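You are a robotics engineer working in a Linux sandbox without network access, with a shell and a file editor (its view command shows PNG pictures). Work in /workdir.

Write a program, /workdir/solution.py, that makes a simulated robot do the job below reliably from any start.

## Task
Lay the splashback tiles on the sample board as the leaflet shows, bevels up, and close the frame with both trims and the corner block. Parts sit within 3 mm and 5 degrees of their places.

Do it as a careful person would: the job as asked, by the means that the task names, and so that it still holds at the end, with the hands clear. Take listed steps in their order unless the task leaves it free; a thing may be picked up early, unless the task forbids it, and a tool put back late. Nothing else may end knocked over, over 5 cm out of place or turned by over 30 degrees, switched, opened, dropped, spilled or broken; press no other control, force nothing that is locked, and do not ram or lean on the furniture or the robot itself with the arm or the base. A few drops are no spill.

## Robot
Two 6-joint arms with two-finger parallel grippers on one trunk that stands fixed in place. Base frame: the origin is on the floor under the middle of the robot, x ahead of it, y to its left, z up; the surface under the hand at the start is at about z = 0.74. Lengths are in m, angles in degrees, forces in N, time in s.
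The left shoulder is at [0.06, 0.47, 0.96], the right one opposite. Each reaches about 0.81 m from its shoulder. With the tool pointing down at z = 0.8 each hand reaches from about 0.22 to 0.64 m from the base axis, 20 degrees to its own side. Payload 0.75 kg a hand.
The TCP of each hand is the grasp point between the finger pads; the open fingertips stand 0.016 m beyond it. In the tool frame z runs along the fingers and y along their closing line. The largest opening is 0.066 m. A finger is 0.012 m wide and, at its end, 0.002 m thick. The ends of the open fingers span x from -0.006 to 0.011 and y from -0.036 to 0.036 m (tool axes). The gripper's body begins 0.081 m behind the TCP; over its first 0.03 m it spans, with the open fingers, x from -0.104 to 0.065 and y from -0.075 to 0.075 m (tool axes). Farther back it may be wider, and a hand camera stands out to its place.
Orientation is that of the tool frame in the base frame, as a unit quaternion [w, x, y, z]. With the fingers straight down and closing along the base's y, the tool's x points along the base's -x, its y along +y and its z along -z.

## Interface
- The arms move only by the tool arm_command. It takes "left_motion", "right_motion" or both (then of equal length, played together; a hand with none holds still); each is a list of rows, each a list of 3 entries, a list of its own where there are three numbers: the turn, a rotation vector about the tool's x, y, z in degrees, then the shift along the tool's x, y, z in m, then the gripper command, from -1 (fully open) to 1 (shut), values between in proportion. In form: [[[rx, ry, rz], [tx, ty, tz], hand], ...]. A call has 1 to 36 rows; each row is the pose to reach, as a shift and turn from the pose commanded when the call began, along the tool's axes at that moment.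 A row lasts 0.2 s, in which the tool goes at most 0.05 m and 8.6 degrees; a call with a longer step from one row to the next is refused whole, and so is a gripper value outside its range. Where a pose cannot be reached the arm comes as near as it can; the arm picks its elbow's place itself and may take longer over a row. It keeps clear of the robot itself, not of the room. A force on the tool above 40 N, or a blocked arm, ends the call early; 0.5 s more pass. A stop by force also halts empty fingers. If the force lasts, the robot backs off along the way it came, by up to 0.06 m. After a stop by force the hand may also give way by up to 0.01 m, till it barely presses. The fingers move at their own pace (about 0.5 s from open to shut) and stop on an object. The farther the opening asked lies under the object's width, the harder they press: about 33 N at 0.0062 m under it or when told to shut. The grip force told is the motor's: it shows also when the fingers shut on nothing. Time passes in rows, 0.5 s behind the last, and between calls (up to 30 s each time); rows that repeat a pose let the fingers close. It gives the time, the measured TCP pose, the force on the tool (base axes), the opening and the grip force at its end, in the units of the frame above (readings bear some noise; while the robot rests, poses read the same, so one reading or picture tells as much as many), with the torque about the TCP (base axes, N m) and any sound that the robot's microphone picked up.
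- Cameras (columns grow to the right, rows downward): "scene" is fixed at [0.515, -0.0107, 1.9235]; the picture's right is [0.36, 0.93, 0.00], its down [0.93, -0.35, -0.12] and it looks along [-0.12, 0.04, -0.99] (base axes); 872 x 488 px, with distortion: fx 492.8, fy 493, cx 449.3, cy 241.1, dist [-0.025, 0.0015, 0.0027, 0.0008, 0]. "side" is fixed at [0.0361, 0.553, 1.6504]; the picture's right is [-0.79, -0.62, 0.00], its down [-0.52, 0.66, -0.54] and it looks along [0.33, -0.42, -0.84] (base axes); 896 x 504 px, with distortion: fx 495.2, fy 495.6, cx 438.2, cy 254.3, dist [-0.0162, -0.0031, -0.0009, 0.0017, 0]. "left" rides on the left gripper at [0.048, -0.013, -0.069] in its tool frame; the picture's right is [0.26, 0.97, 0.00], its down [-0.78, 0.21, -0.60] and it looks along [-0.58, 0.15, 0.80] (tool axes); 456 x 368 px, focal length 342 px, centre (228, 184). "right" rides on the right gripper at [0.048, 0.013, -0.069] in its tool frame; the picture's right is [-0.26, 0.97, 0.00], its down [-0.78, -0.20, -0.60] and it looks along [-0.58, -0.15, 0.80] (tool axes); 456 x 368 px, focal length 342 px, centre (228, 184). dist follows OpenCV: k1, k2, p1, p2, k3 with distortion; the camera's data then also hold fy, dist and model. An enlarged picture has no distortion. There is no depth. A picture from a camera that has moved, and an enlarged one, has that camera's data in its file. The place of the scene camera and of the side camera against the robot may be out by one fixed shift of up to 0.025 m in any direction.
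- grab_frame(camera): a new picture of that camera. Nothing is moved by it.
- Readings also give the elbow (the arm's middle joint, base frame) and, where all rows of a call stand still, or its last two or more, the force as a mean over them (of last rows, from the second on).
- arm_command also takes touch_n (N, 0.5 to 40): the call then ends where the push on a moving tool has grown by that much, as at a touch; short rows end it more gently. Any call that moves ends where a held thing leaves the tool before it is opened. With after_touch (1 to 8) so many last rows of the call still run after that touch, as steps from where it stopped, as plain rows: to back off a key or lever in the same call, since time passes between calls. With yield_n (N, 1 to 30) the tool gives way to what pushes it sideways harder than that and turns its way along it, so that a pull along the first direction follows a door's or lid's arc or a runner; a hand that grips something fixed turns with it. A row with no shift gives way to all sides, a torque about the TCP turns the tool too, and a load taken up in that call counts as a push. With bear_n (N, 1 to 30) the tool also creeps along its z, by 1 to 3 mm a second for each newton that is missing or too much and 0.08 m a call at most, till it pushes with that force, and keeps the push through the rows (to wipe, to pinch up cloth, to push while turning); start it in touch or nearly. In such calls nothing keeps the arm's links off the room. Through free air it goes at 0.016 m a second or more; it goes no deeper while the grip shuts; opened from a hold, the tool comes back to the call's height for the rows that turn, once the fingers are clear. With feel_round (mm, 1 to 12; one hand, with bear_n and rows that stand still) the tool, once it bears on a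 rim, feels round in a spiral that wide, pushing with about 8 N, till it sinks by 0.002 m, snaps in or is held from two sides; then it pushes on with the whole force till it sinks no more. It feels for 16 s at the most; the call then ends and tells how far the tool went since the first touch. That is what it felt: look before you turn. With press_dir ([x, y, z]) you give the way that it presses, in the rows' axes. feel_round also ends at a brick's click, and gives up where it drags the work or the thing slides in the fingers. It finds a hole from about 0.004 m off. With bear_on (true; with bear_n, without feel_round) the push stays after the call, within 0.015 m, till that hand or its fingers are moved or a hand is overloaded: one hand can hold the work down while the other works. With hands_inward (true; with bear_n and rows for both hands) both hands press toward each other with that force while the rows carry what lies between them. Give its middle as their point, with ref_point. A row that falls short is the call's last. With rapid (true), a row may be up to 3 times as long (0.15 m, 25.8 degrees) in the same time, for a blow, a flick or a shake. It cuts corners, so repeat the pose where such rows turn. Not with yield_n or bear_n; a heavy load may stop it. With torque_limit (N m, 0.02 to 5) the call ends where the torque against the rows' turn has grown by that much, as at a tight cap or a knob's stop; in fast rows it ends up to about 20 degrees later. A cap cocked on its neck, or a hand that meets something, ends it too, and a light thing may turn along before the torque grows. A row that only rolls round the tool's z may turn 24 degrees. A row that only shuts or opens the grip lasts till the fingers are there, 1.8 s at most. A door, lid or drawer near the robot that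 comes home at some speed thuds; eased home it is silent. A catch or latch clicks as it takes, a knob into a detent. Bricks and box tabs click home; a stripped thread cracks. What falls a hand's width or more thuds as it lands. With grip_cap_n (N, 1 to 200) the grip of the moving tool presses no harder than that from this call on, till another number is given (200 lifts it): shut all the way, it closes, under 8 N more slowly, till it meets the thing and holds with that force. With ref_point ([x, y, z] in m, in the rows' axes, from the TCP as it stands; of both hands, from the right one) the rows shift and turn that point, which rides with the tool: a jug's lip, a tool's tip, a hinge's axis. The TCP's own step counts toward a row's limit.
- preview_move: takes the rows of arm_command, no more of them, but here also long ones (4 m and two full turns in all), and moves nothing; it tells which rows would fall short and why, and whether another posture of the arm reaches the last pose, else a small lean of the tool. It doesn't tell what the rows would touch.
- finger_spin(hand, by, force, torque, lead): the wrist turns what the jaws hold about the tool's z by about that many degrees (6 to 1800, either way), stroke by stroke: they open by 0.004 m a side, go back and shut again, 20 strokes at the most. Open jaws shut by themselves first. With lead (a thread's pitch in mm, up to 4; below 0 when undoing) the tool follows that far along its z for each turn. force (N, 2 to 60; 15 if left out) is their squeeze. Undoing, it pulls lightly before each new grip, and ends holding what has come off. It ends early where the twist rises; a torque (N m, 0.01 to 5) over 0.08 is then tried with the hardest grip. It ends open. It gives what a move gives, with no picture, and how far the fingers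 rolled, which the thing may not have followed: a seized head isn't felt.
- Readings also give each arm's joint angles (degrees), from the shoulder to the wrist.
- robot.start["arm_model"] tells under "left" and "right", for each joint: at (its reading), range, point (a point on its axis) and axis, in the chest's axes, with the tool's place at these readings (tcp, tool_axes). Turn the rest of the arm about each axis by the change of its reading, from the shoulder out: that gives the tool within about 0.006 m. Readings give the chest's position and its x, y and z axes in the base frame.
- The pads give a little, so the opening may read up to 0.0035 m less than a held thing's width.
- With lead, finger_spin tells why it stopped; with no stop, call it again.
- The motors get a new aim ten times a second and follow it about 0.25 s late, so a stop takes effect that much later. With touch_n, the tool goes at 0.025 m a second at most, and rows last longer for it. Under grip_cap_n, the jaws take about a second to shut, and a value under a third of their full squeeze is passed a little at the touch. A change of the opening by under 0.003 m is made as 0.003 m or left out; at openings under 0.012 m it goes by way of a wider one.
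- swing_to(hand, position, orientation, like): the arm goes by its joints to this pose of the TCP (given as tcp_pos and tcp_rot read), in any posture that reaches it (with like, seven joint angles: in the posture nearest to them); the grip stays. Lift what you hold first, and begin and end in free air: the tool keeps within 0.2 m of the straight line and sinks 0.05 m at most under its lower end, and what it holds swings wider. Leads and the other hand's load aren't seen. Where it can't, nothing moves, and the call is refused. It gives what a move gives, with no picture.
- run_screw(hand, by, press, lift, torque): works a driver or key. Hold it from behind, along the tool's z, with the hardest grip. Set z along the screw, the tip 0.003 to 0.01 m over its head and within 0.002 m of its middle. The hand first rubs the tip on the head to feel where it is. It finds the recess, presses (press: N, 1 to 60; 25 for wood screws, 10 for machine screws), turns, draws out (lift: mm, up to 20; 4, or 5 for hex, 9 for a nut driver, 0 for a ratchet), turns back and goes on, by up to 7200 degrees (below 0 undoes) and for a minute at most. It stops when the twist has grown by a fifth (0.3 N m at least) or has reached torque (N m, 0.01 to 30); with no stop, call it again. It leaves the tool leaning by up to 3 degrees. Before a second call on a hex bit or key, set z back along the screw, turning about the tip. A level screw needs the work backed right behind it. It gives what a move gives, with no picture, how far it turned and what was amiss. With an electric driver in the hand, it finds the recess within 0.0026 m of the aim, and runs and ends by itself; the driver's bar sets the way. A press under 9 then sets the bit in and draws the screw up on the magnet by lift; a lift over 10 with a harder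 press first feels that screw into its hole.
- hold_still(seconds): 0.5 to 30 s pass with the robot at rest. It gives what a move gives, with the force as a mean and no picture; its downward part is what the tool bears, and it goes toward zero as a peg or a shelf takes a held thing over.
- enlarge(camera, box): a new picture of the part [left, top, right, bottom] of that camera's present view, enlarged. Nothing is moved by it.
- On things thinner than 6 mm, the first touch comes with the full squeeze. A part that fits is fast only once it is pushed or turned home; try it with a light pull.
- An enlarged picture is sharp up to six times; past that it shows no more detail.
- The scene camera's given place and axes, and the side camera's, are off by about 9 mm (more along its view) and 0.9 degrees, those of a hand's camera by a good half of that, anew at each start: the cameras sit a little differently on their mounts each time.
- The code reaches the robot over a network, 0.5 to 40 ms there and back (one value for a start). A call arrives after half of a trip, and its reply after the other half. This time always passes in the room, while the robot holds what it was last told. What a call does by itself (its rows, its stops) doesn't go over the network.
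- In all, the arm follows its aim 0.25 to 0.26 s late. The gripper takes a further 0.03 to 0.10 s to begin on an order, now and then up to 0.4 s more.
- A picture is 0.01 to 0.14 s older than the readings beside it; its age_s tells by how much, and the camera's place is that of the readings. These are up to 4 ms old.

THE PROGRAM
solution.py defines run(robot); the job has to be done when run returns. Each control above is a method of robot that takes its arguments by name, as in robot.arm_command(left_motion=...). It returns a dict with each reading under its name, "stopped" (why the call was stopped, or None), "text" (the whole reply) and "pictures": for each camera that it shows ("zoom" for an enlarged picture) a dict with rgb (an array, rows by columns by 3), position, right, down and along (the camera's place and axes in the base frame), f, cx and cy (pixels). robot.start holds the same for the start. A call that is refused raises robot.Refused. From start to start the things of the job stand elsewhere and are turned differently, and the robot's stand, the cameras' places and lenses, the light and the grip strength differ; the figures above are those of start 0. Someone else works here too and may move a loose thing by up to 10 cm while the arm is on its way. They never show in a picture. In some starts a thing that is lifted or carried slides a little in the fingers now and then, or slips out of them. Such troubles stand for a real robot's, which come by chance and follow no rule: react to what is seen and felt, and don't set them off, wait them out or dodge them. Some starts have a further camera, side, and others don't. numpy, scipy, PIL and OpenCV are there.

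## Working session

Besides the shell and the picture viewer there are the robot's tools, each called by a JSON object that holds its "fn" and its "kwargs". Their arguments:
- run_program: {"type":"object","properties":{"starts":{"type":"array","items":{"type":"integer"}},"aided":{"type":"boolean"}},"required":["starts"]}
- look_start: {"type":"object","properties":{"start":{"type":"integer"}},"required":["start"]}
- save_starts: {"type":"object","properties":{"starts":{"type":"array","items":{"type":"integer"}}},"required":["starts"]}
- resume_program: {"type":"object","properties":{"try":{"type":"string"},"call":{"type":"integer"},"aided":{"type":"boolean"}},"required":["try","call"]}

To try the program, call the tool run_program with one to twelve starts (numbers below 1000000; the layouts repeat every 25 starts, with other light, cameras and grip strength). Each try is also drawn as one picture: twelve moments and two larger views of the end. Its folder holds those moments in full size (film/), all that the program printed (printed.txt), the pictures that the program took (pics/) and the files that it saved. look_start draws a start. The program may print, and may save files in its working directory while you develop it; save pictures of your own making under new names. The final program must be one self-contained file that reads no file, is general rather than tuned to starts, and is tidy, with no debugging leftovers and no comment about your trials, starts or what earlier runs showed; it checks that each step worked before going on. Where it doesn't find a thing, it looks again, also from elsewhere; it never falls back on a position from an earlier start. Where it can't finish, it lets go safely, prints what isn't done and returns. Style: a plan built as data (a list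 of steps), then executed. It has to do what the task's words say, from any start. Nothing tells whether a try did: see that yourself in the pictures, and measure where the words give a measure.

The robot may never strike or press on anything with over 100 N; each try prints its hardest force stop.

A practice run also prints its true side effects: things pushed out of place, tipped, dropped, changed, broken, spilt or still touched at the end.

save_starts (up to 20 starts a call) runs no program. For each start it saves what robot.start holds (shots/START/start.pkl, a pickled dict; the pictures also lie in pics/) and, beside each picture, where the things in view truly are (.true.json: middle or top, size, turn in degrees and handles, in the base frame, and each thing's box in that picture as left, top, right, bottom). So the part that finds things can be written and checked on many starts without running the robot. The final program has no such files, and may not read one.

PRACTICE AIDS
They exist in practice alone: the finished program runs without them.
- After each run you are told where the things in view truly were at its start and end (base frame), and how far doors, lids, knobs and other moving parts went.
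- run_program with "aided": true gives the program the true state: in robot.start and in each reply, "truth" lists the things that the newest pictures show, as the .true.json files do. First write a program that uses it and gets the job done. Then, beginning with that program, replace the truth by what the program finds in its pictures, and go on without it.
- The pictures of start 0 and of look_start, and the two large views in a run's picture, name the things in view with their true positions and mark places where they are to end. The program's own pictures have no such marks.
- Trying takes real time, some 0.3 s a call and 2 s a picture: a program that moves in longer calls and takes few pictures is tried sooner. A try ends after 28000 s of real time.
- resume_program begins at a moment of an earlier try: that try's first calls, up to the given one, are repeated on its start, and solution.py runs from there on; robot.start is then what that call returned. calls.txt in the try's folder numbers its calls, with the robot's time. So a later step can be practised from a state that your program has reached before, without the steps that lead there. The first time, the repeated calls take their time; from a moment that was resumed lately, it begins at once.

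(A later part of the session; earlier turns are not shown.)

{"fn": "run_program", "kwargs": {"starts": [134,135,153,156,171,162,169,173]}}

```text
start 134: the program ran to its end; ended at 1743 s after 1086 calls; force stops 0; side effects: none; picture: runs/035_start134/film.png
truly, at the start (base frame, m): black tile middle [0.411, 0.408, 0.745], turned -98.0 degrees; black tile middle [0.503, 0.258, 0.745], turned -87.0 degrees; black tile middle [0.438, -0.249, 0.745], turned -93.0 degrees; grey half tile middle [0.397, -0.368, 0.745], turned 140.0 degrees; grey tile middle [0.424, 0.253, 0.745], turned -88.0 degrees; grey tile middle [0.597, 0.413, 0.745], turned 120.0 degrees; grey half tile middle [0.701, -0.302, 0.745], turned -165.0 degrees; black tile middle [0.672, 0.223, 0.745], turned -30.0 degrees; green tile middle [0.481, -0.425, 0.745], turned -95.0 degrees; black tile middle [0.715, 0.342, 0.745], turned -2.0 degrees; grey half tile middle [0.603, -0.319, 0.745], turned -170.0 degrees; grey tile middle [0.496, 0.432, 0.745], turned -98.0 degrees; grey tile middle [0.576, 0.289, 0.745], turned -90.0 degrees; grey half tile middle [0.515, -0.3, 0.745], turned -151.0 degrees; short oak trim middle [0.767, -0.383, 0.747], turned 173.0 degrees; long oak trim middle [0.39, -0.033, 0.747], turned -99.0 degrees
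truly, at the end (base frame, m): black tile middle [0.542, 0.1, 0.757], turned -90.0 degrees; black tile middle [0.64, -0.098, 0.757], turned -90.0 degrees; black tile middle [0.64, 0.0, 0.757], turned 90.0 degrees; grey half tile middle [0.492, -0.122, 0.757], turned 90.0 degrees; grey tile middle [0.492, -0.048, 0.757], turned -90.0 degrees; grey tile middle [0.493, 0.05, 0.757], turned 90.0 degrees; grey half tile middle [0.591, -0.123, 0.757], turned -90.0 degrees; black tile middle [0.64, 0.099, 0.757], turned -90.0 degrees; green tile middle [0.542, 0.001, 0.757], turned 90.0 degrees; black tile middle [0.542, -0.099, 0.757], turned -90.0 degrees; grey half tile middle [0.591, 0.124, 0.757], turned -180.0 degrees; grey tile middle [0.591, -0.049, 0.757], turned -90.0 degrees; grey tile middle [0.591, 0.051, 0.757], turned -90.0 degrees; grey half tile middle [0.491, 0.125, 0.757], turned 0.0 degrees; short oak trim middle [0.565, -0.157, 0.759], turned 180.0 degrees; long oak trim middle [0.457, 0.0, 0.759], turned -90.0 degrees
[1742 s, call 1086] All tiles are laid and the frame is closed.
cpu 176 s

start 135: the program ran to its end; ended at 1660 s after 1004 calls; force stops 0; side effects: none; picture: runs/035_start135/film.png
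truly, at the start (base frame, m): black tile middle [0.417, 0.518, 0.745], turned 44.0 degrees; black tile middle [0.5, 0.272, 0.745], turned -91.0 degrees; black tile middle [0.391, -0.285, 0.745], turned 161.0 degrees; grey half tile middle [0.5, -0.235, 0.745], turned -138.0 degrees; grey tile middle [0.401, 0.285, 0.745], turned 27.0 degrees; grey tile middle [0.579, 0.406, 0.745], turned -117.0 degrees; grey half tile middle [0.645, -0.45, 0.745], turned -145.0 degrees; black tile middle [0.748, 0.321, 0.745], turned -111.0 degrees; green tile middle [0.628, -0.203, 0.745], turned -1.0 degrees; black tile middle [0.77, 0.457, 0.745], turned 167.0 degrees; grey half tile middle [0.522, -0.39, 0.745], turned 52.0 degrees; grey tile middle [0.49, 0.4, 0.745], turned -90.0 degrees; grey tile middle [0.597, 0.236, 0.745], turned -98.0 degrees; grey half tile middle [0.581, -0.281, 0.745], turned 143.0 degrees; short oak trim middle [0.73, -0.312, 0.747], turned 154.0 degrees; long oak trim middle [0.394, 0.071, 0.747], turned -80.0 degrees
truly, at the end (base frame, m): black tile middle [0.64, 0.1, 0.757], turned 90.0 degrees; black tile middle [0.64, 0.001, 0.757], turned -90.0 degrees; black tile middle [0.64, -0.099, 0.757], turned 90.0 degrees; grey half tile middle [0.591, 0.125, 0.757], turned -180.0 degrees; grey tile middle [0.493, -0.05, 0.757], turned 90.0 degrees; grey tile middle [0.591, -0.05, 0.757], turned 90.0 degrees; grey half tile middle [0.591, -0.124, 0.757], turned -90.0 degrees; black tile middle [0.542, -0.099, 0.757], turned 90.0 degrees; green tile middle [0.542, 0.0, 0.757], turned 90.0 degrees; black tile middle [0.542, 0.1, 0.757], turned 90.0 degrees; grey half tile middle [0.493, -0.124, 0.757], turned 0.0 degrees; grey tile middle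 [0.492, 0.05, 0.757], turned -90.0 degrees; grey tile middle [0.591, 0.051, 0.757], turned -90.0 degrees; grey half tile middle [0.493, 0.124, 0.757], turned -90.0 degrees; short oak trim middle [0.565, -0.156, 0.759], turned 180.0 degrees; long oak trim middle [0.458, 0.001, 0.759], turned -90.0 degrees
[1660 s, call 1004] All tiles are laid and the frame is closed.
cpu 212 s

start 153: the program ran to its end; ended at 1799 s after 1145 calls; force stops 0; side effects: none; picture: runs/035_start153/film.png
truly, at the start (base frame, m): black tile middle [0.384, 0.435, 0.745], turned 125.0 degrees; black tile middle [0.73, 0.39, 0.745], turned -86.0 degrees; black tile middle [0.406, -0.299, 0.745], turned -143.0 degrees; grey half tile middle [0.396, -0.506, 0.745], turned -25.0 degrees; grey tile middle [0.396, 0.285, 0.745], turned -84.0 degrees; grey tile middle [0.497, 0.199, 0.745], turned -60.0 degrees; grey half tile middle [0.596, -0.344, 0.745], turned 11.0 degrees; black tile middle [0.68, 0.244, 0.745], turned -38.0 degrees; green tile middle [0.5, -0.547, 0.745], turned 25.0 degrees; black tile middle [0.617, 0.401, 0.745], turned 115.0 degrees; grey half tile middle [0.481, -0.405, 0.745], turned 97.0 degrees; grey tile middle [0.501, 0.339, 0.745], turned -100.0 degrees; grey tile middle [0.497, 0.438, 0.745], turned 2.0 degrees; grey half tile middle [0.58, -0.436, 0.745], turned 50.0 degrees; short oak trim middle [0.719, -0.406, 0.747], turned 50.0 degrees; long oak trim middle [0.387, -0.058, 0.747], turned -85.0 degrees
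truly, at the end (base frame, m): black tile middle [0.542, 0.05, 0.757], turned -90.0 degrees; black tile middle [0.542, -0.149, 0.757], turned -90.0 degrees; black tile middle [0.64, -0.05, 0.757], turned 90.0 degrees; grey half tile middle [0.493, -0.172, 0.757], turned 1.0 degrees; grey tile middle [0.591, -0.001, 0.757], turned 90.0 degrees; grey tile middle [0.492, 0.001, 0.757], turned -90.0 degrees; grey half tile middle [0.591, 0.074, 0.757], turned 0.0 degrees; black tile middle [0.64, -0.149, 0.757], turned 90.0 degrees; green tile middle [0.542, -0.049, 0.757], turned -90.0 degrees; black tile middle [0.64, 0.05, 0.757], turned 90.0 degrees; grey half tile middle [0.493, 0.074, 0.757], turned -90.0 degrees; grey tile middle [0.591, -0.1, 0.757], turned 90.0 degrees; grey tile middle [0.492, -0.099, 0.757], turned -89.0 degrees; grey half tile middle [0.591, -0.174, 0.757], turned 90.0 degrees; short oak trim middle [0.565, -0.207, 0.759], turned 0.0 degrees; long oak trim middle [0.457, -0.05, 0.759], turned -90.0 degrees
[624 s, call 375] Trouble: the left arm was stopped: stopped in row 6 (left hand): the held thing left the tool; the commanded pose is now the measured one.
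[1519 s, call 919] Trouble: the left arm was stopped: stopped in row 13 (left hand): the held thing left the tool; the commanded pose is now the measured one.
[1798 s, call 1145] All tiles are laid and the frame is closed.
cpu 197 s

start 156: the program ran to its end; ended at 1699 s after 1042 calls; force stops 0; side effects: none; picture: runs/035_start156/film.png
truly, at the start (base frame, m): black tile middle [0.397, 0.467, 0.745], turned -79.0 degrees; black tile middle [0.498, 0.273, 0.745], turned -92.0 degrees; black tile middle [0.395, -0.232, 0.745], turned -81.0 degrees; grey half tile middle [0.475, -0.248, 0.745], turned -92.0 degrees; grey tile middle [0.405, 0.283, 0.745], turned 178.0 degrees; grey tile middle [0.575, 0.4, 0.745], turned -88.0 degrees; grey half tile middle [0.486, -0.419, 0.745], turned 99.0 degrees; black tile middle [0.728, 0.325, 0.745], turned -119.0 degrees; green tile middle [0.577, -0.351, 0.745], turned 66.0 degrees; black tile middle [0.77, 0.456, 0.745], turned 106.0 degrees; grey half tile middle [0.584, -0.542, 0.745], turned 167.0 degrees; grey tile middle [0.501, 0.531, 0.745], turned 41.0 degrees; grey tile middle [0.613, 0.234, 0.745], turned 84.0 degrees; grey half tile middle [0.547, -0.224, 0.745], turned -12.0 degrees; short oak trim middle [0.773, -0.335, 0.747], turned 154.0 degrees; long oak trim middle [0.374, 0.059, 0.747], turned -103.0 degrees
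truly, at the end (base frame, m): black tile middle [0.64, -0.099, 0.757], turned -90.0 degrees; black tile middle [0.64, 0.099, 0.757], turned -90.0 degrees; black tile middle [0.64, 0.0, 0.757], turned 90.0 degrees; grey half tile middle [0.491, 0.124, 0.757], turned -90.0 degrees; grey tile middle [0.492, -0.05, 0.757], turned -90.0 degrees; grey tile middle [0.591, 0.051, 0.757], turned -90.0 degrees; grey half tile middle [0.492, -0.124, 0.757], turned 90.0 degrees; black tile middle [0.541, 0.099, 0.757], turned 91.0 degrees; green tile middle [0.542, 0.0, 0.757], turned 90.0 degrees; black tile middle [0.542, -0.098, 0.757], turned 90.0 degrees; grey half tile middle [0.59, 0.124, 0.757], turned -180.0 degrees; grey tile middle [0.493, 0.05, 0.757], turned -90.0 degrees; grey tile middle [0.591, -0.049, 0.757], turned 90.0 degrees; grey half tile middle [0.591, -0.123, 0.757], turned -90.0 degrees; short oak trim middle [0.565, -0.157, 0.759], turned 180.0 degrees; long oak trim middle [0.457, 0.0, 0.759], turned -90.0 degrees
[1698 s, call 1042] All tiles are laid and the frame is closed.
cpu 203 s

start 171: the program ran to its end; ended at 2018 s after 1191 calls; force stops 0; side effects: none; picture: runs/035_start171/film.png
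truly, at the start (base frame, m): black tile middle [0.385, 0.407, 0.745], turned 91.0 degrees; black tile middle [0.479, 0.238, 0.745], turned -94.0 degrees; black tile middle [0.396, -0.294, 0.745], turned 137.0 degrees; grey half tile middle [0.497, -0.231, 0.745], turned -71.0 degrees; grey tile middle [0.383, 0.254, 0.745], turned 87.0 degrees; grey tile middle [0.726, 0.513, 0.745], turned -177.0 degrees; grey half tile middle [0.524, -0.355, 0.745], turned 147.0 degrees; black tile middle [0.724, 0.236, 0.745], turned -111.0 degrees; green tile middle [0.4, -0.465, 0.745], turned 130.0 degrees; black tile middle [0.597, 0.45, 0.745], turned -119.0 degrees; grey half tile middle [0.555, -0.441, 0.745], turned 25.0 degrees; grey tile middle [0.477, 0.431, 0.745], turned -47.0 degrees; grey tile middle [0.607, 0.28, 0.745], turned -87.0 degrees; grey half tile middle [0.612, -0.255, 0.745], turned 136.0 degrees; short oak trim middle [0.772, -0.357, 0.747], turned 9.0 degrees; long oak trim middle [0.378, -0.02, 0.747], turned -89.0 degrees
truly, at the end (base frame, m): black tile middle [0.542, 0.1, 0.757], turned 90.0 degrees; black tile middle [0.64, -0.098, 0.757], turned -90.0 degrees; black tile middle [0.64, 0.001, 0.757], turned 90.0 degrees; grey half tile middle [0.492, 0.125, 0.757], turned -90.0 degrees; grey tile middle [0.591, -0.049, 0.757], turned -90.0 degrees; grey tile middle [0.493, -0.049, 0.757], turned 89.0 degrees; grey half tile middle [0.493, -0.123, 0.757], turned 90.0 degrees; black tile middle [0.542, -0.099, 0.757], turned 90.0 degrees; green tile middle [0.542, 0.0, 0.757], turned 90.0 degrees; black tile middle [0.64, 0.099, 0.757], turned 90.0 degrees; grey half tile middle [0.591, -0.123, 0.757], turned -180.0 degrees; grey tile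 middle [0.493, 0.05, 0.757], turned -90.0 degrees; grey tile middle [0.591, 0.05, 0.757], turned -90.0 degrees; grey half tile middle [0.591, 0.124, 0.757], turned 90.0 degrees; short oak trim middle [0.565, -0.157, 0.759], turned 0.0 degrees; long oak trim middle [0.458, 0.001, 0.759], turned -90.0 degrees
[1871 s, call 1090] Trouble: the long trim cannot be set down as it is held.
[2018 s, call 1191] All tiles are laid and the frame is closed.
cpu 243 s

start 162: the program ran to its end; ended at 1630 s after 949 calls; force stops 0; side effects: none; picture: runs/035_start162/film.png
truly, at the start (base frame, m): black tile middle [0.238, 0.506, 0.745], turned -61.0 degrees; black tile middle [0.353, 0.312, 0.745], turned -96.0 degrees; black tile middle [0.248, -0.191, 0.745], turned -131.0 degrees; grey half tile middle [0.346, -0.26, 0.745], turned 167.0 degrees; grey tile middle [0.238, 0.356, 0.745], turned 159.0 degrees; grey tile middle [0.445, 0.446, 0.745], turned 65.0 degrees; grey half tile middle [0.439, -0.338, 0.745], turned -124.0 degrees; black tile middle [0.535, 0.34, 0.745], turned -174.0 degrees; green tile middle [0.234, -0.335, 0.745], turned 95.0 degrees; black tile middle [0.695, 0.365, 0.745], turned 102.0 degrees; grey half tile middle [0.5, -0.461, 0.745], turned -10.0 degrees; grey tile middle [0.355, 0.469, 0.745], turned -85.0 degrees; grey tile middle [0.436, 0.281, 0.745], turned -89.0 degrees; grey half tile middle [0.43, -0.204, 0.745], turned 156.0 degrees; short oak trim middle [0.614, -0.299, 0.747], turned 69.0 degrees; long oak trim middle [0.225, 0.146, 0.747], turned -98.0 degrees
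truly, at the end (base frame, m): black tile middle [0.392, 0.15, 0.757], turned -90.0 degrees; black tile middle [0.49, 0.05, 0.757], turned 90.0 degrees; black tile middle [0.49, -0.049, 0.757], turned 90.0 degrees; grey half tile middle [0.342, -0.073, 0.757], turned 89.0 degrees; grey tile middle [0.342, 0.001, 0.757], turned -91.0 degrees; grey tile middle [0.441, 0.001, 0.757], turned -90.0 degrees; grey half tile middle [0.342, 0.174, 0.757], turned 0.0 degrees; black tile middle [0.49, 0.149, 0.757], turned -90.0 degrees; green tile middle [0.392, 0.05, 0.757], turned -90.0 degrees; black tile middle [0.391, -0.049, 0.757], turned 90.0 degrees; grey half tile middle [0.441, 0.174, 0.757], turned 0.0 degrees; grey tile middle [0.342, 0.1, 0.757], turned -90.0 degrees; grey tile middle [0.441, 0.1, 0.757], turned -90.0 degrees; grey half tile middle [0.441, -0.073, 0.757], turned -179.0 degrees; short oak trim middle [0.415, -0.107, 0.759], turned 0.0 degrees; long oak trim middle [0.308, 0.05, 0.759], turned 90.0 degrees
[101 s, call 53] Trouble: the black tile does not lie well in the fingers.
[130 s, call 78] Trouble: the black tile does not lie well in the fingers.
[400 s, call 246] Trouble: the half tile cannot be set down as it is held.
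[1629 s, call 949] All tiles are laid and the frame is closed.
cpu 297 s

start 169: the program ran to its end; ended at 1434 s after 887 calls; force stops 0; side effects: none; picture: runs/035_start169/film.png
truly, at the start (base frame, m): black tile middle [0.36, 0.338, 0.745], turned 111.0 degrees; black tile middle [0.442, 0.214, 0.745], turned -79.0 degrees; black tile middle [0.335, -0.275, 0.745], turned -97.0 degrees; grey half tile middle [0.634, -0.317, 0.745], turned 106.0 degrees; grey tile middle [0.329, 0.208, 0.745], turned -85.0 degrees; grey tile middle [0.527, 0.363, 0.745], turned -103.0 degrees; grey half tile middle [0.644, -0.421, 0.745], turned -79.0 degrees; black tile middle [0.63, 0.197, 0.745], turned -86.0 degrees; green tile middle [0.429, -0.526, 0.745], turned -15.0 degrees; black tile middle [0.733, 0.372, 0.745], turned -96.0 degrees; grey half tile middle [0.358, -0.398, 0.745], turned -13.0 degrees; grey tile middle [0.472, 0.5, 0.745], turned 158.0 degrees; grey tile middle [0.538, 0.214, 0.745], turned -97.0 degrees; grey half tile middle [0.494, -0.343, 0.745], turned 136.0 degrees; short oak trim middle [0.531, -0.526, 0.747], turned -105.0 degrees; long oak trim middle [0.313, -0.027, 0.747], turned -91.0 degrees
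truly, at the end (base frame, m): black tile middle [0.59, 0.05, 0.757], turned -90.0 degrees; black tile middle [0.59, -0.149, 0.757], turned -90.0 degrees; black tile middle [0.59, -0.049, 0.757], turned 90.0 degrees; grey half tile middle [0.441, 0.074, 0.757], turned 90.0 degrees; grey tile middle [0.443, -0.098, 0.757], turned 90.0 degrees; grey tile middle [0.541, -0.098, 0.757], turned -90.0 degrees; grey half tile middle [0.442, -0.172, 0.757], turned -90.0 degrees; black tile middle [0.492, 0.05, 0.757], turned -90.0 degrees; green tile middle [0.492, -0.049, 0.757], turned 90.0 degrees; black tile middle [0.492, -0.149, 0.757], turned -90.0 degrees; grey half tile middle [0.541, -0.174, 0.757], turned 90.0 degrees; grey tile middle [0.442, 0.0, 0.757], turned 90.0 degrees; grey tile middle [0.541, 0.0, 0.757], turned -90.0 degrees; grey half tile middle [0.541, 0.074, 0.757], turned 90.0 degrees; short oak trim middle [0.515, -0.207, 0.759], turned 180.0 degrees; long oak trim middle [0.408, -0.05, 0.759], turned -90.0 degrees
[1434 s, call 887] All tiles are laid and the frame is closed.
cpu 193 s

start 173: the program ran to its end; ended at 1575 s after 971 calls; force stops 0; side effects: none; picture: runs/035_start173/film.png
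truly, at the start (base frame, m): black tile middle [0.283, 0.395, 0.745], turned -96.0 degrees; black tile middle [0.389, 0.208, 0.745], turned -69.0 degrees; black tile middle [0.305, -0.286, 0.745], turned -86.0 degrees; grey half tile middle [0.454, -0.269, 0.745], turned 125.0 degrees; grey tile middle [0.282, 0.18, 0.745], turned 48.0 degrees; grey tile middle [0.474, 0.347, 0.745], turned -77.0 degrees; grey half tile middle [0.68, -0.346, 0.745], turned -143.0 degrees; black tile middle [0.662, 0.233, 0.745], turned -151.0 degrees; green tile middle [0.309, -0.427, 0.745], turned -171.0 degrees; black tile middle [0.668, 0.357, 0.745], turned -59.0 degrees; grey half tile middle [0.526, -0.411, 0.745], turned 85.0 degrees; grey tile middle [0.369, 0.376, 0.745], turned -74.0 degrees; grey tile middle [0.514, 0.222, 0.745], turned 93.0 degrees; grey half tile middle [0.431, -0.354, 0.745], turned -4.0 degrees; short oak trim middle [0.542, -0.513, 0.747], turned 10.0 degrees; long oak trim middle [0.299, -0.057, 0.747], turned -94.0 degrees
truly, at the end (base frame, m): black tile middle [0.442, 0.049, 0.757], turned -90.0 degrees; black tile middle [0.54, -0.149, 0.757], turned -90.0 degrees; black tile middle [0.54, -0.049, 0.757], turned 90.0 degrees; grey half tile middle [0.491, -0.173, 0.757], turned -180.0 degrees; grey tile middle [0.491, -0.099, 0.757], turned 90.0 degrees; grey tile middle [0.392, 0.001, 0.757], turned -90.0 degrees; grey half tile middle [0.392, 0.074, 0.757], turned -180.0 degrees; black tile middle [0.441, -0.149, 0.757], turned 90.0 degrees; green tile middle [0.442, -0.049, 0.757], turned -90.0 degrees; black tile middle [0.54, 0.049, 0.757], turned -90.0 degrees; grey half tile middle [0.491, 0.074, 0.757], turned -90.0 degrees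; grey tile middle [0.392, -0.1, 0.757], turned -90.0 degrees; grey tile middle [0.491, 0.0, 0.757], turned 90.0 degrees; grey half tile middle [0.392, -0.173, 0.757], turned 0.0 degrees; short oak trim middle [0.465, -0.207, 0.759], turned 0.0 degrees; long oak trim middle [0.357, -0.05, 0.759], turned -90.0 degrees
[578 s, call 339] Trouble: the grey tile is not where it should be.
[1574 s, call 971] All tiles are laid and the frame is closed.
cpu 205 s
```

```bash
cd /workdir && ls && wc -l src/*.py && cat mk.sh && ls runs* 2>/dev/null | tail -20
```

```text
__pycache__
dev_board0.py
devlib.py
e1.py
e2.py
e3.py
e4.py
ed.py
lib0.py
mk.sh
mont.py
mont2.py
pics
runs
shots
show.py
simall.sh
simr.sh
sm.py
solution.py
src
start0
t1.py
t10.py
t11.py
t12.py
t13.py
t14.py
t15.py
t16.py
t17.py
t18.py
t19.py
t2.py
t20.py
t21.py
t22.py
t23.py
t24.py
t25.py
t26.py
t27.py
t28.py
t29.py
t3.py
t30.py
t31.py
t32.py
t33.py
t34.py
t35.py
t36.py
t37.py
t38.py
t39.py
t4.py
t40.py
t41.py
t42.py
t43.py
t44.py
t45.py
t46.py
t47.py
t48.py
t49.py
t5.py
t50.py
t51.py
t52.py
t53.py
t54.py
t55.py
t56.py
t57.py
t58.py
t59.py
t6.py
t60.py
t61.py
t62.py
t63.py
t7.py
t8.py
t9.py
thr.py
tr.sh
v
x1.py
x2.py
x3.py
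x4.py
x_body.py
x_common.py
x_dev.py
x_drop.py
x_drop2.py
x_drop3.py
x_exp.py
x_pins.py
   105 src/a_base.py
   161 src/b_shapes.py
   249 src/c_fit.py
    80 src/d1_find.py
   304 src/d2_room.py
    73 src/e_fingers.py
    50 src/f_kin.py
   182 src/g_arm.py
   372 src/h_plan.py
   341 src/i_hands.py
   259 src/j_job.py
  2176 total
cd /workdir; cat src/*.py x_dev.py "$@" > solution.py; python3 -m py_compile solution.py
033_start124
033_start129
033_start144
034_start125
034_start126
034_start127
034_start130
034_start132
034_start133
034_start134
034_start135
034_start141
035_start134
035_start135
035_start153
035_start156
035_start162
035_start169
035_start171
035_start173
```

```bash
cd /workdir && cat src/j_job.py
```

```text
# ---------------------------------------------------------------- the plan

PITCH = 49.5 * MM
# Tiles are aimed a little toward the fixed trims, which leaves the loose trims room.
SNUG = np.array([1.2, 0.7]) * MM
# (cost, height) at which to let go on the pins: low, unless the fingers would meet the tiles.
PIN_DROPS = [(0, 3.5 * MM), (1.3, 5 * MM), (2.6, 6.5 * MM), (4, 8 * MM)]


@dataclass(frozen=True)
class Slot:
    """A part's place in the board's frame."""
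    kind: str
    x: float
    y: float
    yaw: float
    where: str

    def __str__(self):
        return f"the {self.kind} {self.where}"


@dataclass(frozen=True)
class Step:
    """An action of the job. A tile is aimed so far aside, and may end within the leeway (mm) of that aim."""
    action: str
    slots: tuple = ()
    aside: float = 0.0
    leeway: tuple = (-1.1, 1.7)


def tile_row(number, *kinds):
    """The slots of a row, from left to right; rows count from the far trim."""
    slots, left = [], 3 * PITCH - SPAN / 2
    for kind in kinds:
        length = PITCH if kind == "half tile" else 2 * PITCH
        slots.append(Slot(kind, (2.5 - number) * PITCH - DEPTH / 2, left - length / 2, 90 * DEG,
                          f"in row {number}, place {len(slots) + 1}"))
        left -= length
    return tuple(slots)


ROWS = (tile_row(1, "black tile", "black tile", "black tile"),
        tile_row(2, "half tile", "grey tile", "grey tile", "half tile"),
        tile_row(3, "black tile", "green tile", "black tile"),
        tile_row(4, "half tile", "grey tile", "grey tile", "half tile"))
FRAME = (Slot("corner block", NEAR_LINE, RIGHT_LINE, 0.0, "on the corner pin"),
         Slot("long trim", NEAR_LINE, -SPAN / 2, 90 * DEG, "on the near pins"),
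         Slot("short trim", -DEPTH / 2, RIGHT_LINE, 0.0, "on the right pins"))
SLOTS = sum(ROWS, ()) + FRAME

# The pins leave no room to bring the last row's right half tile in last: it goes in early and a
# little aside, and the check of the row pushes it home.
PLAN = [Step("prepare"),
        *(step for row in ROWS[:3] for step in (*(Step("lay", (slot,)) for slot in row), Step("check", row))),
        Step("lay", ROWS[3][:1]),
        Step("lay", ROWS[3][3:], aside=-4.7 * MM, leeway=(-2.0, 1.0)),
        Step("lay", ROWS[3][1:2]),
        Step("lay", ROWS[3][2:3]),
        Step("check", sum(ROWS, ())),
        *(Step("pin", (slot,)) for slot in FRAME),
        Step("check", SLOTS)]


# ---------------------------------------------------------------- doing it

class Job:
    """Each action works from what the room is known to hold, so it can be begun again after trouble."""

    def __init__(self, robot):
        self.room = Room(robot)
        self.hands = Hands(robot, self.room)
        self.planner = self.hands.planner
        self.mishaps = (Trouble, robot.Refused, np.linalg.LinAlgError, cv2.error)
        self.begun = set()

    def place(self, slot, offset=(0, 0)):
        return self.room.board.pose @ flat(slot.x + offset[0], slot.y + offset[1], SLAB, slot.yaw)

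    def misfit(self, part, pose):
        """How far each corner lies from where this pose would have it, in the board's axes."""
        pose = min((pose @ turned for turned in part.shape.turns), key=lambda p: -p[:3, 0] @ part.pose[:3, 0])
        return (apply(part.pose, part.shape.corners) - apply(pose, part.shape.corners)) @ self.room.board.pose[:3, :3]

    def fills(self, part, slot, tolerance):
        misfit = self.misfit(part, self.place(slot))
        return part.kind == slot.kind and np.linalg.norm(misfit.mean(0)) < tolerance and np.abs(misfit).max() < 7 * MM

    def unfinished(self, slots):
        return [slot for slot in slots if not any(self.fills(part, slot, 3 * MM) for part in self.room.parts)]

    def survey(self, part=None):
        """Takes the arms out of the way and looks at the whole table, or at a part and, if it is there, the board."""
        for arm in self.hands.arms:
            self.hands.park(arm)
        if part is None:
            return self.room.survey()
        points = apply(part.pose, part.shape.corners)
        if self.room.support(part.place) > TABLE_Z:
            return self.room.survey(np.vstack([points, [self.place(slot)[:3, 3] for slot in SLOTS]]))
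        return self.room.survey(np.vstack([points - 0.03, points + 0.03]))

    def settled(self, part, besides=None):
        return any(self.fills(part, slot, 6.5 * MM) for slot in self.begun - {besides})

    def aside(self, part):
        return self.room.rests(part) and self.room.support(part.place) == TABLE_Z

    def candidates(self, slot):
        """The parts that are free to go into the slot; one that lies on the board or on another comes alone."""
        def free():
            return [part for part in self.room.parts if part.kind == slot.kind and not self.settled(part, slot)]

        if self.room.stale or not free():
            self.survey()
            if self.room.missing(*STOCK):
                self.hands.scout()
        if not free():
            raise Trouble(f"no {slot.kind} is seen")
        goal = self.place(slot)[:3, 3]
        parts = sorted(free(), key=lambda part: (self.aside(part), np.linalg.norm(part.place - goal)))
        return parts if self.aside(parts[0]) else parts[:1]

    def clearing(self, parts):
        """A carry that takes the first of these parts that can be taken to a free place at its side of the table."""
        carries = (self.planner.carry([part], self.planner.table_spots(part, near=(0.35, np.sign(part.place[1]) * 0.3)))
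                   for part in parts)
        return next(filter(None, carries), None)

    def fetch(self, parts, spots):
        """Moves one of the parts on its way: carried, or else dragged; or takes away what may be in that way."""
        others = sorted((part for part in self.room.parts if part not in parts and not self.settled(part)),
                        key=lambda part: abs(part.place[1]))
        move = (self.planner.carry(parts, spots)
                or self.clearing(part for part in others if not self.aside(part))
                or cheapest(filter(None, (self.planner.drag(part, spots) for part in parts)))
                or self.clearing(part for part in others if abs(part.place[1]) < 0.15))
        if move is None:
            raise Trouble(f"no {parts[0].kind} can be reached")
        if isinstance(move, Carry):
            self.hands.carry(move)
        else:
            self.hands.inspect(move.arm, move.part, move.start[:3, :3])
            move = self.planner.drag(move.part, spots) or move
            self.hands.bear_on(move)
            move.part.pose = shifted(move.part.pose, move.shift)
        self.survey(move.part)

    def prepare(self, step):
        self.survey()
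        for arm in self.hands.arms[::-1]:
            self.hands.calibrate(arm)

    def lay(self, step):
        """Brings a tile near its slot and pushes it home; tells whether anything had to be moved."""
        (slot,), (right, left) = step.slots, step.leeway
        goal, nudges = self.place(slot, SNUG + (0, step.aside)), 0
        for moves in range(20):
            tile, *_ = tiles = self.candidates(slot)
            misfit = self.misfit(tile, goal) / MM
            off = np.abs(misfit.mean(0)[:2])
            near = np.abs(misfit).max() < 4.5 and self.room.rests(tile)
            home = misfit[:, 0].min() > -1.6 and right < misfit[:, 1].min() <= misfit[:, 1].max() < left
            if near and (home or nudges == 4):
                return moves > 0
            push = self.planner.push(tile, goal, 0.4 * MM * nudges) if off.min() < 15 and off.max() < 115 else None
            if push:
                self.hands.push(*push)
                self.survey(tile)
                nudges += near
            elif near:
                return moves > 0
            else:
                self.fetch(tiles, self.planner.staging(tile, goal))
        raise Trouble(f"{slot} does not go home")

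    def press(self, part, along, draw=0.0):
        """Bears on a part near this place along it, and draws it so far that way; tells how high it stays."""
        contacts = [(1 - share, share * along) for share in (0.85, 0.6, 0.3, 0)]
        stroke = self.planner.press(part, contacts, part.pose[:3, 0] * np.sign(along) * draw)
        if stroke is None:
            raise Trouble(f"the {part.kind} cannot be pressed")
        height = self.hands.bear_on(stroke)
        if height < -4 * MM:
            raise Trouble(f"the {part.kind} is not under the fingers")
        return height

    def pin(self, step):
        """Sets a trim or the block on its pins and presses it down, which tells whether it is seated."""
        slot, = step.slots
        for _ in range(10):
            part, = self.candidates(slot)
            if part.toppled:
                self.fetch([part], self.planner.tipped_spots(part))
                continue
            if np.abs(self.misfit(part, self.place(slot))).max() > 2.5 * MM:
                self.fetch([part], [Spot(cost, self.place(slot), drop) for cost, drop in PIN_DROPS])
                continue
            holes = part.shape.holes
            heights = [self.press(part, hole) for hole in holes]
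            if np.ptp(heights) > 3 * MM:
                # One end rests on its neighbour, and drops when it is drawn off that.
                self.press(part, holes[np.argmin(heights)], 4 * MM)
                heights = [self.press(part, hole) for hole in holes]
            if max(heights) < 2.2 * MM:
                return True
            part.pose = shifted(part.pose, UP * max(np.mean(heights), 3 * MM))
        raise Trouble(f"{slot} does not go down")

    def check(self, step):
        """Looks at the whole table from above, and puts right what is amiss in these slots."""
        for _ in range(3):
            self.survey()
            amiss = [self.lay(Step("lay", (slot,))) for slot in step.slots if slot not in FRAME]
            amiss += [self.pin(Step("pin", (slot,))) for slot in self.unfinished(step.slots) if slot in FRAME]
            if not any(amiss):
                break

    def let_go(self):
        """Sets down whatever is still held, and takes the hands away."""
        self.room.stale = True
        for arm in self.hands.arms:
            for _ in range(3):
                try:
                    if arm.busy and arm.calibrated:
                        self.hands.withdraw(arm)
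                    self.hands.park(arm)
                except self.mishaps as mishap:
                    print(f"While letting go: {mishap}.")

    def do(self, step):
        """Does a step, beginning it again from a new look after trouble; tells whether that worked."""
        self.begun.update(step.slots)
        for arm in self.hands.arms:
            arm.troubles = []
        for attempt in range(9):
            try:
                if attempt == 4:
                    self.prepare(step)
                getattr(self, step.action)(step)
                return True
            except self.mishaps as mishap:
                print(f"Trouble: {mishap}.")
                for arm in self.hands.arms:
                    arm.troubles += [arm.aim] * arm.busy
                self.let_go()
        return False


def run(robot):
    job = Job(robot)
    for step in PLAN:
        if not job.do(step) and step.action != "check":
            break
    job.let_go()
    left = job.unfinished(SLOTS) if job.room.board else SLOTS
    print("Not done: " + "; ".join(map(str, left)) + "." if left else "All tiles are laid and the frame is closed.")
```

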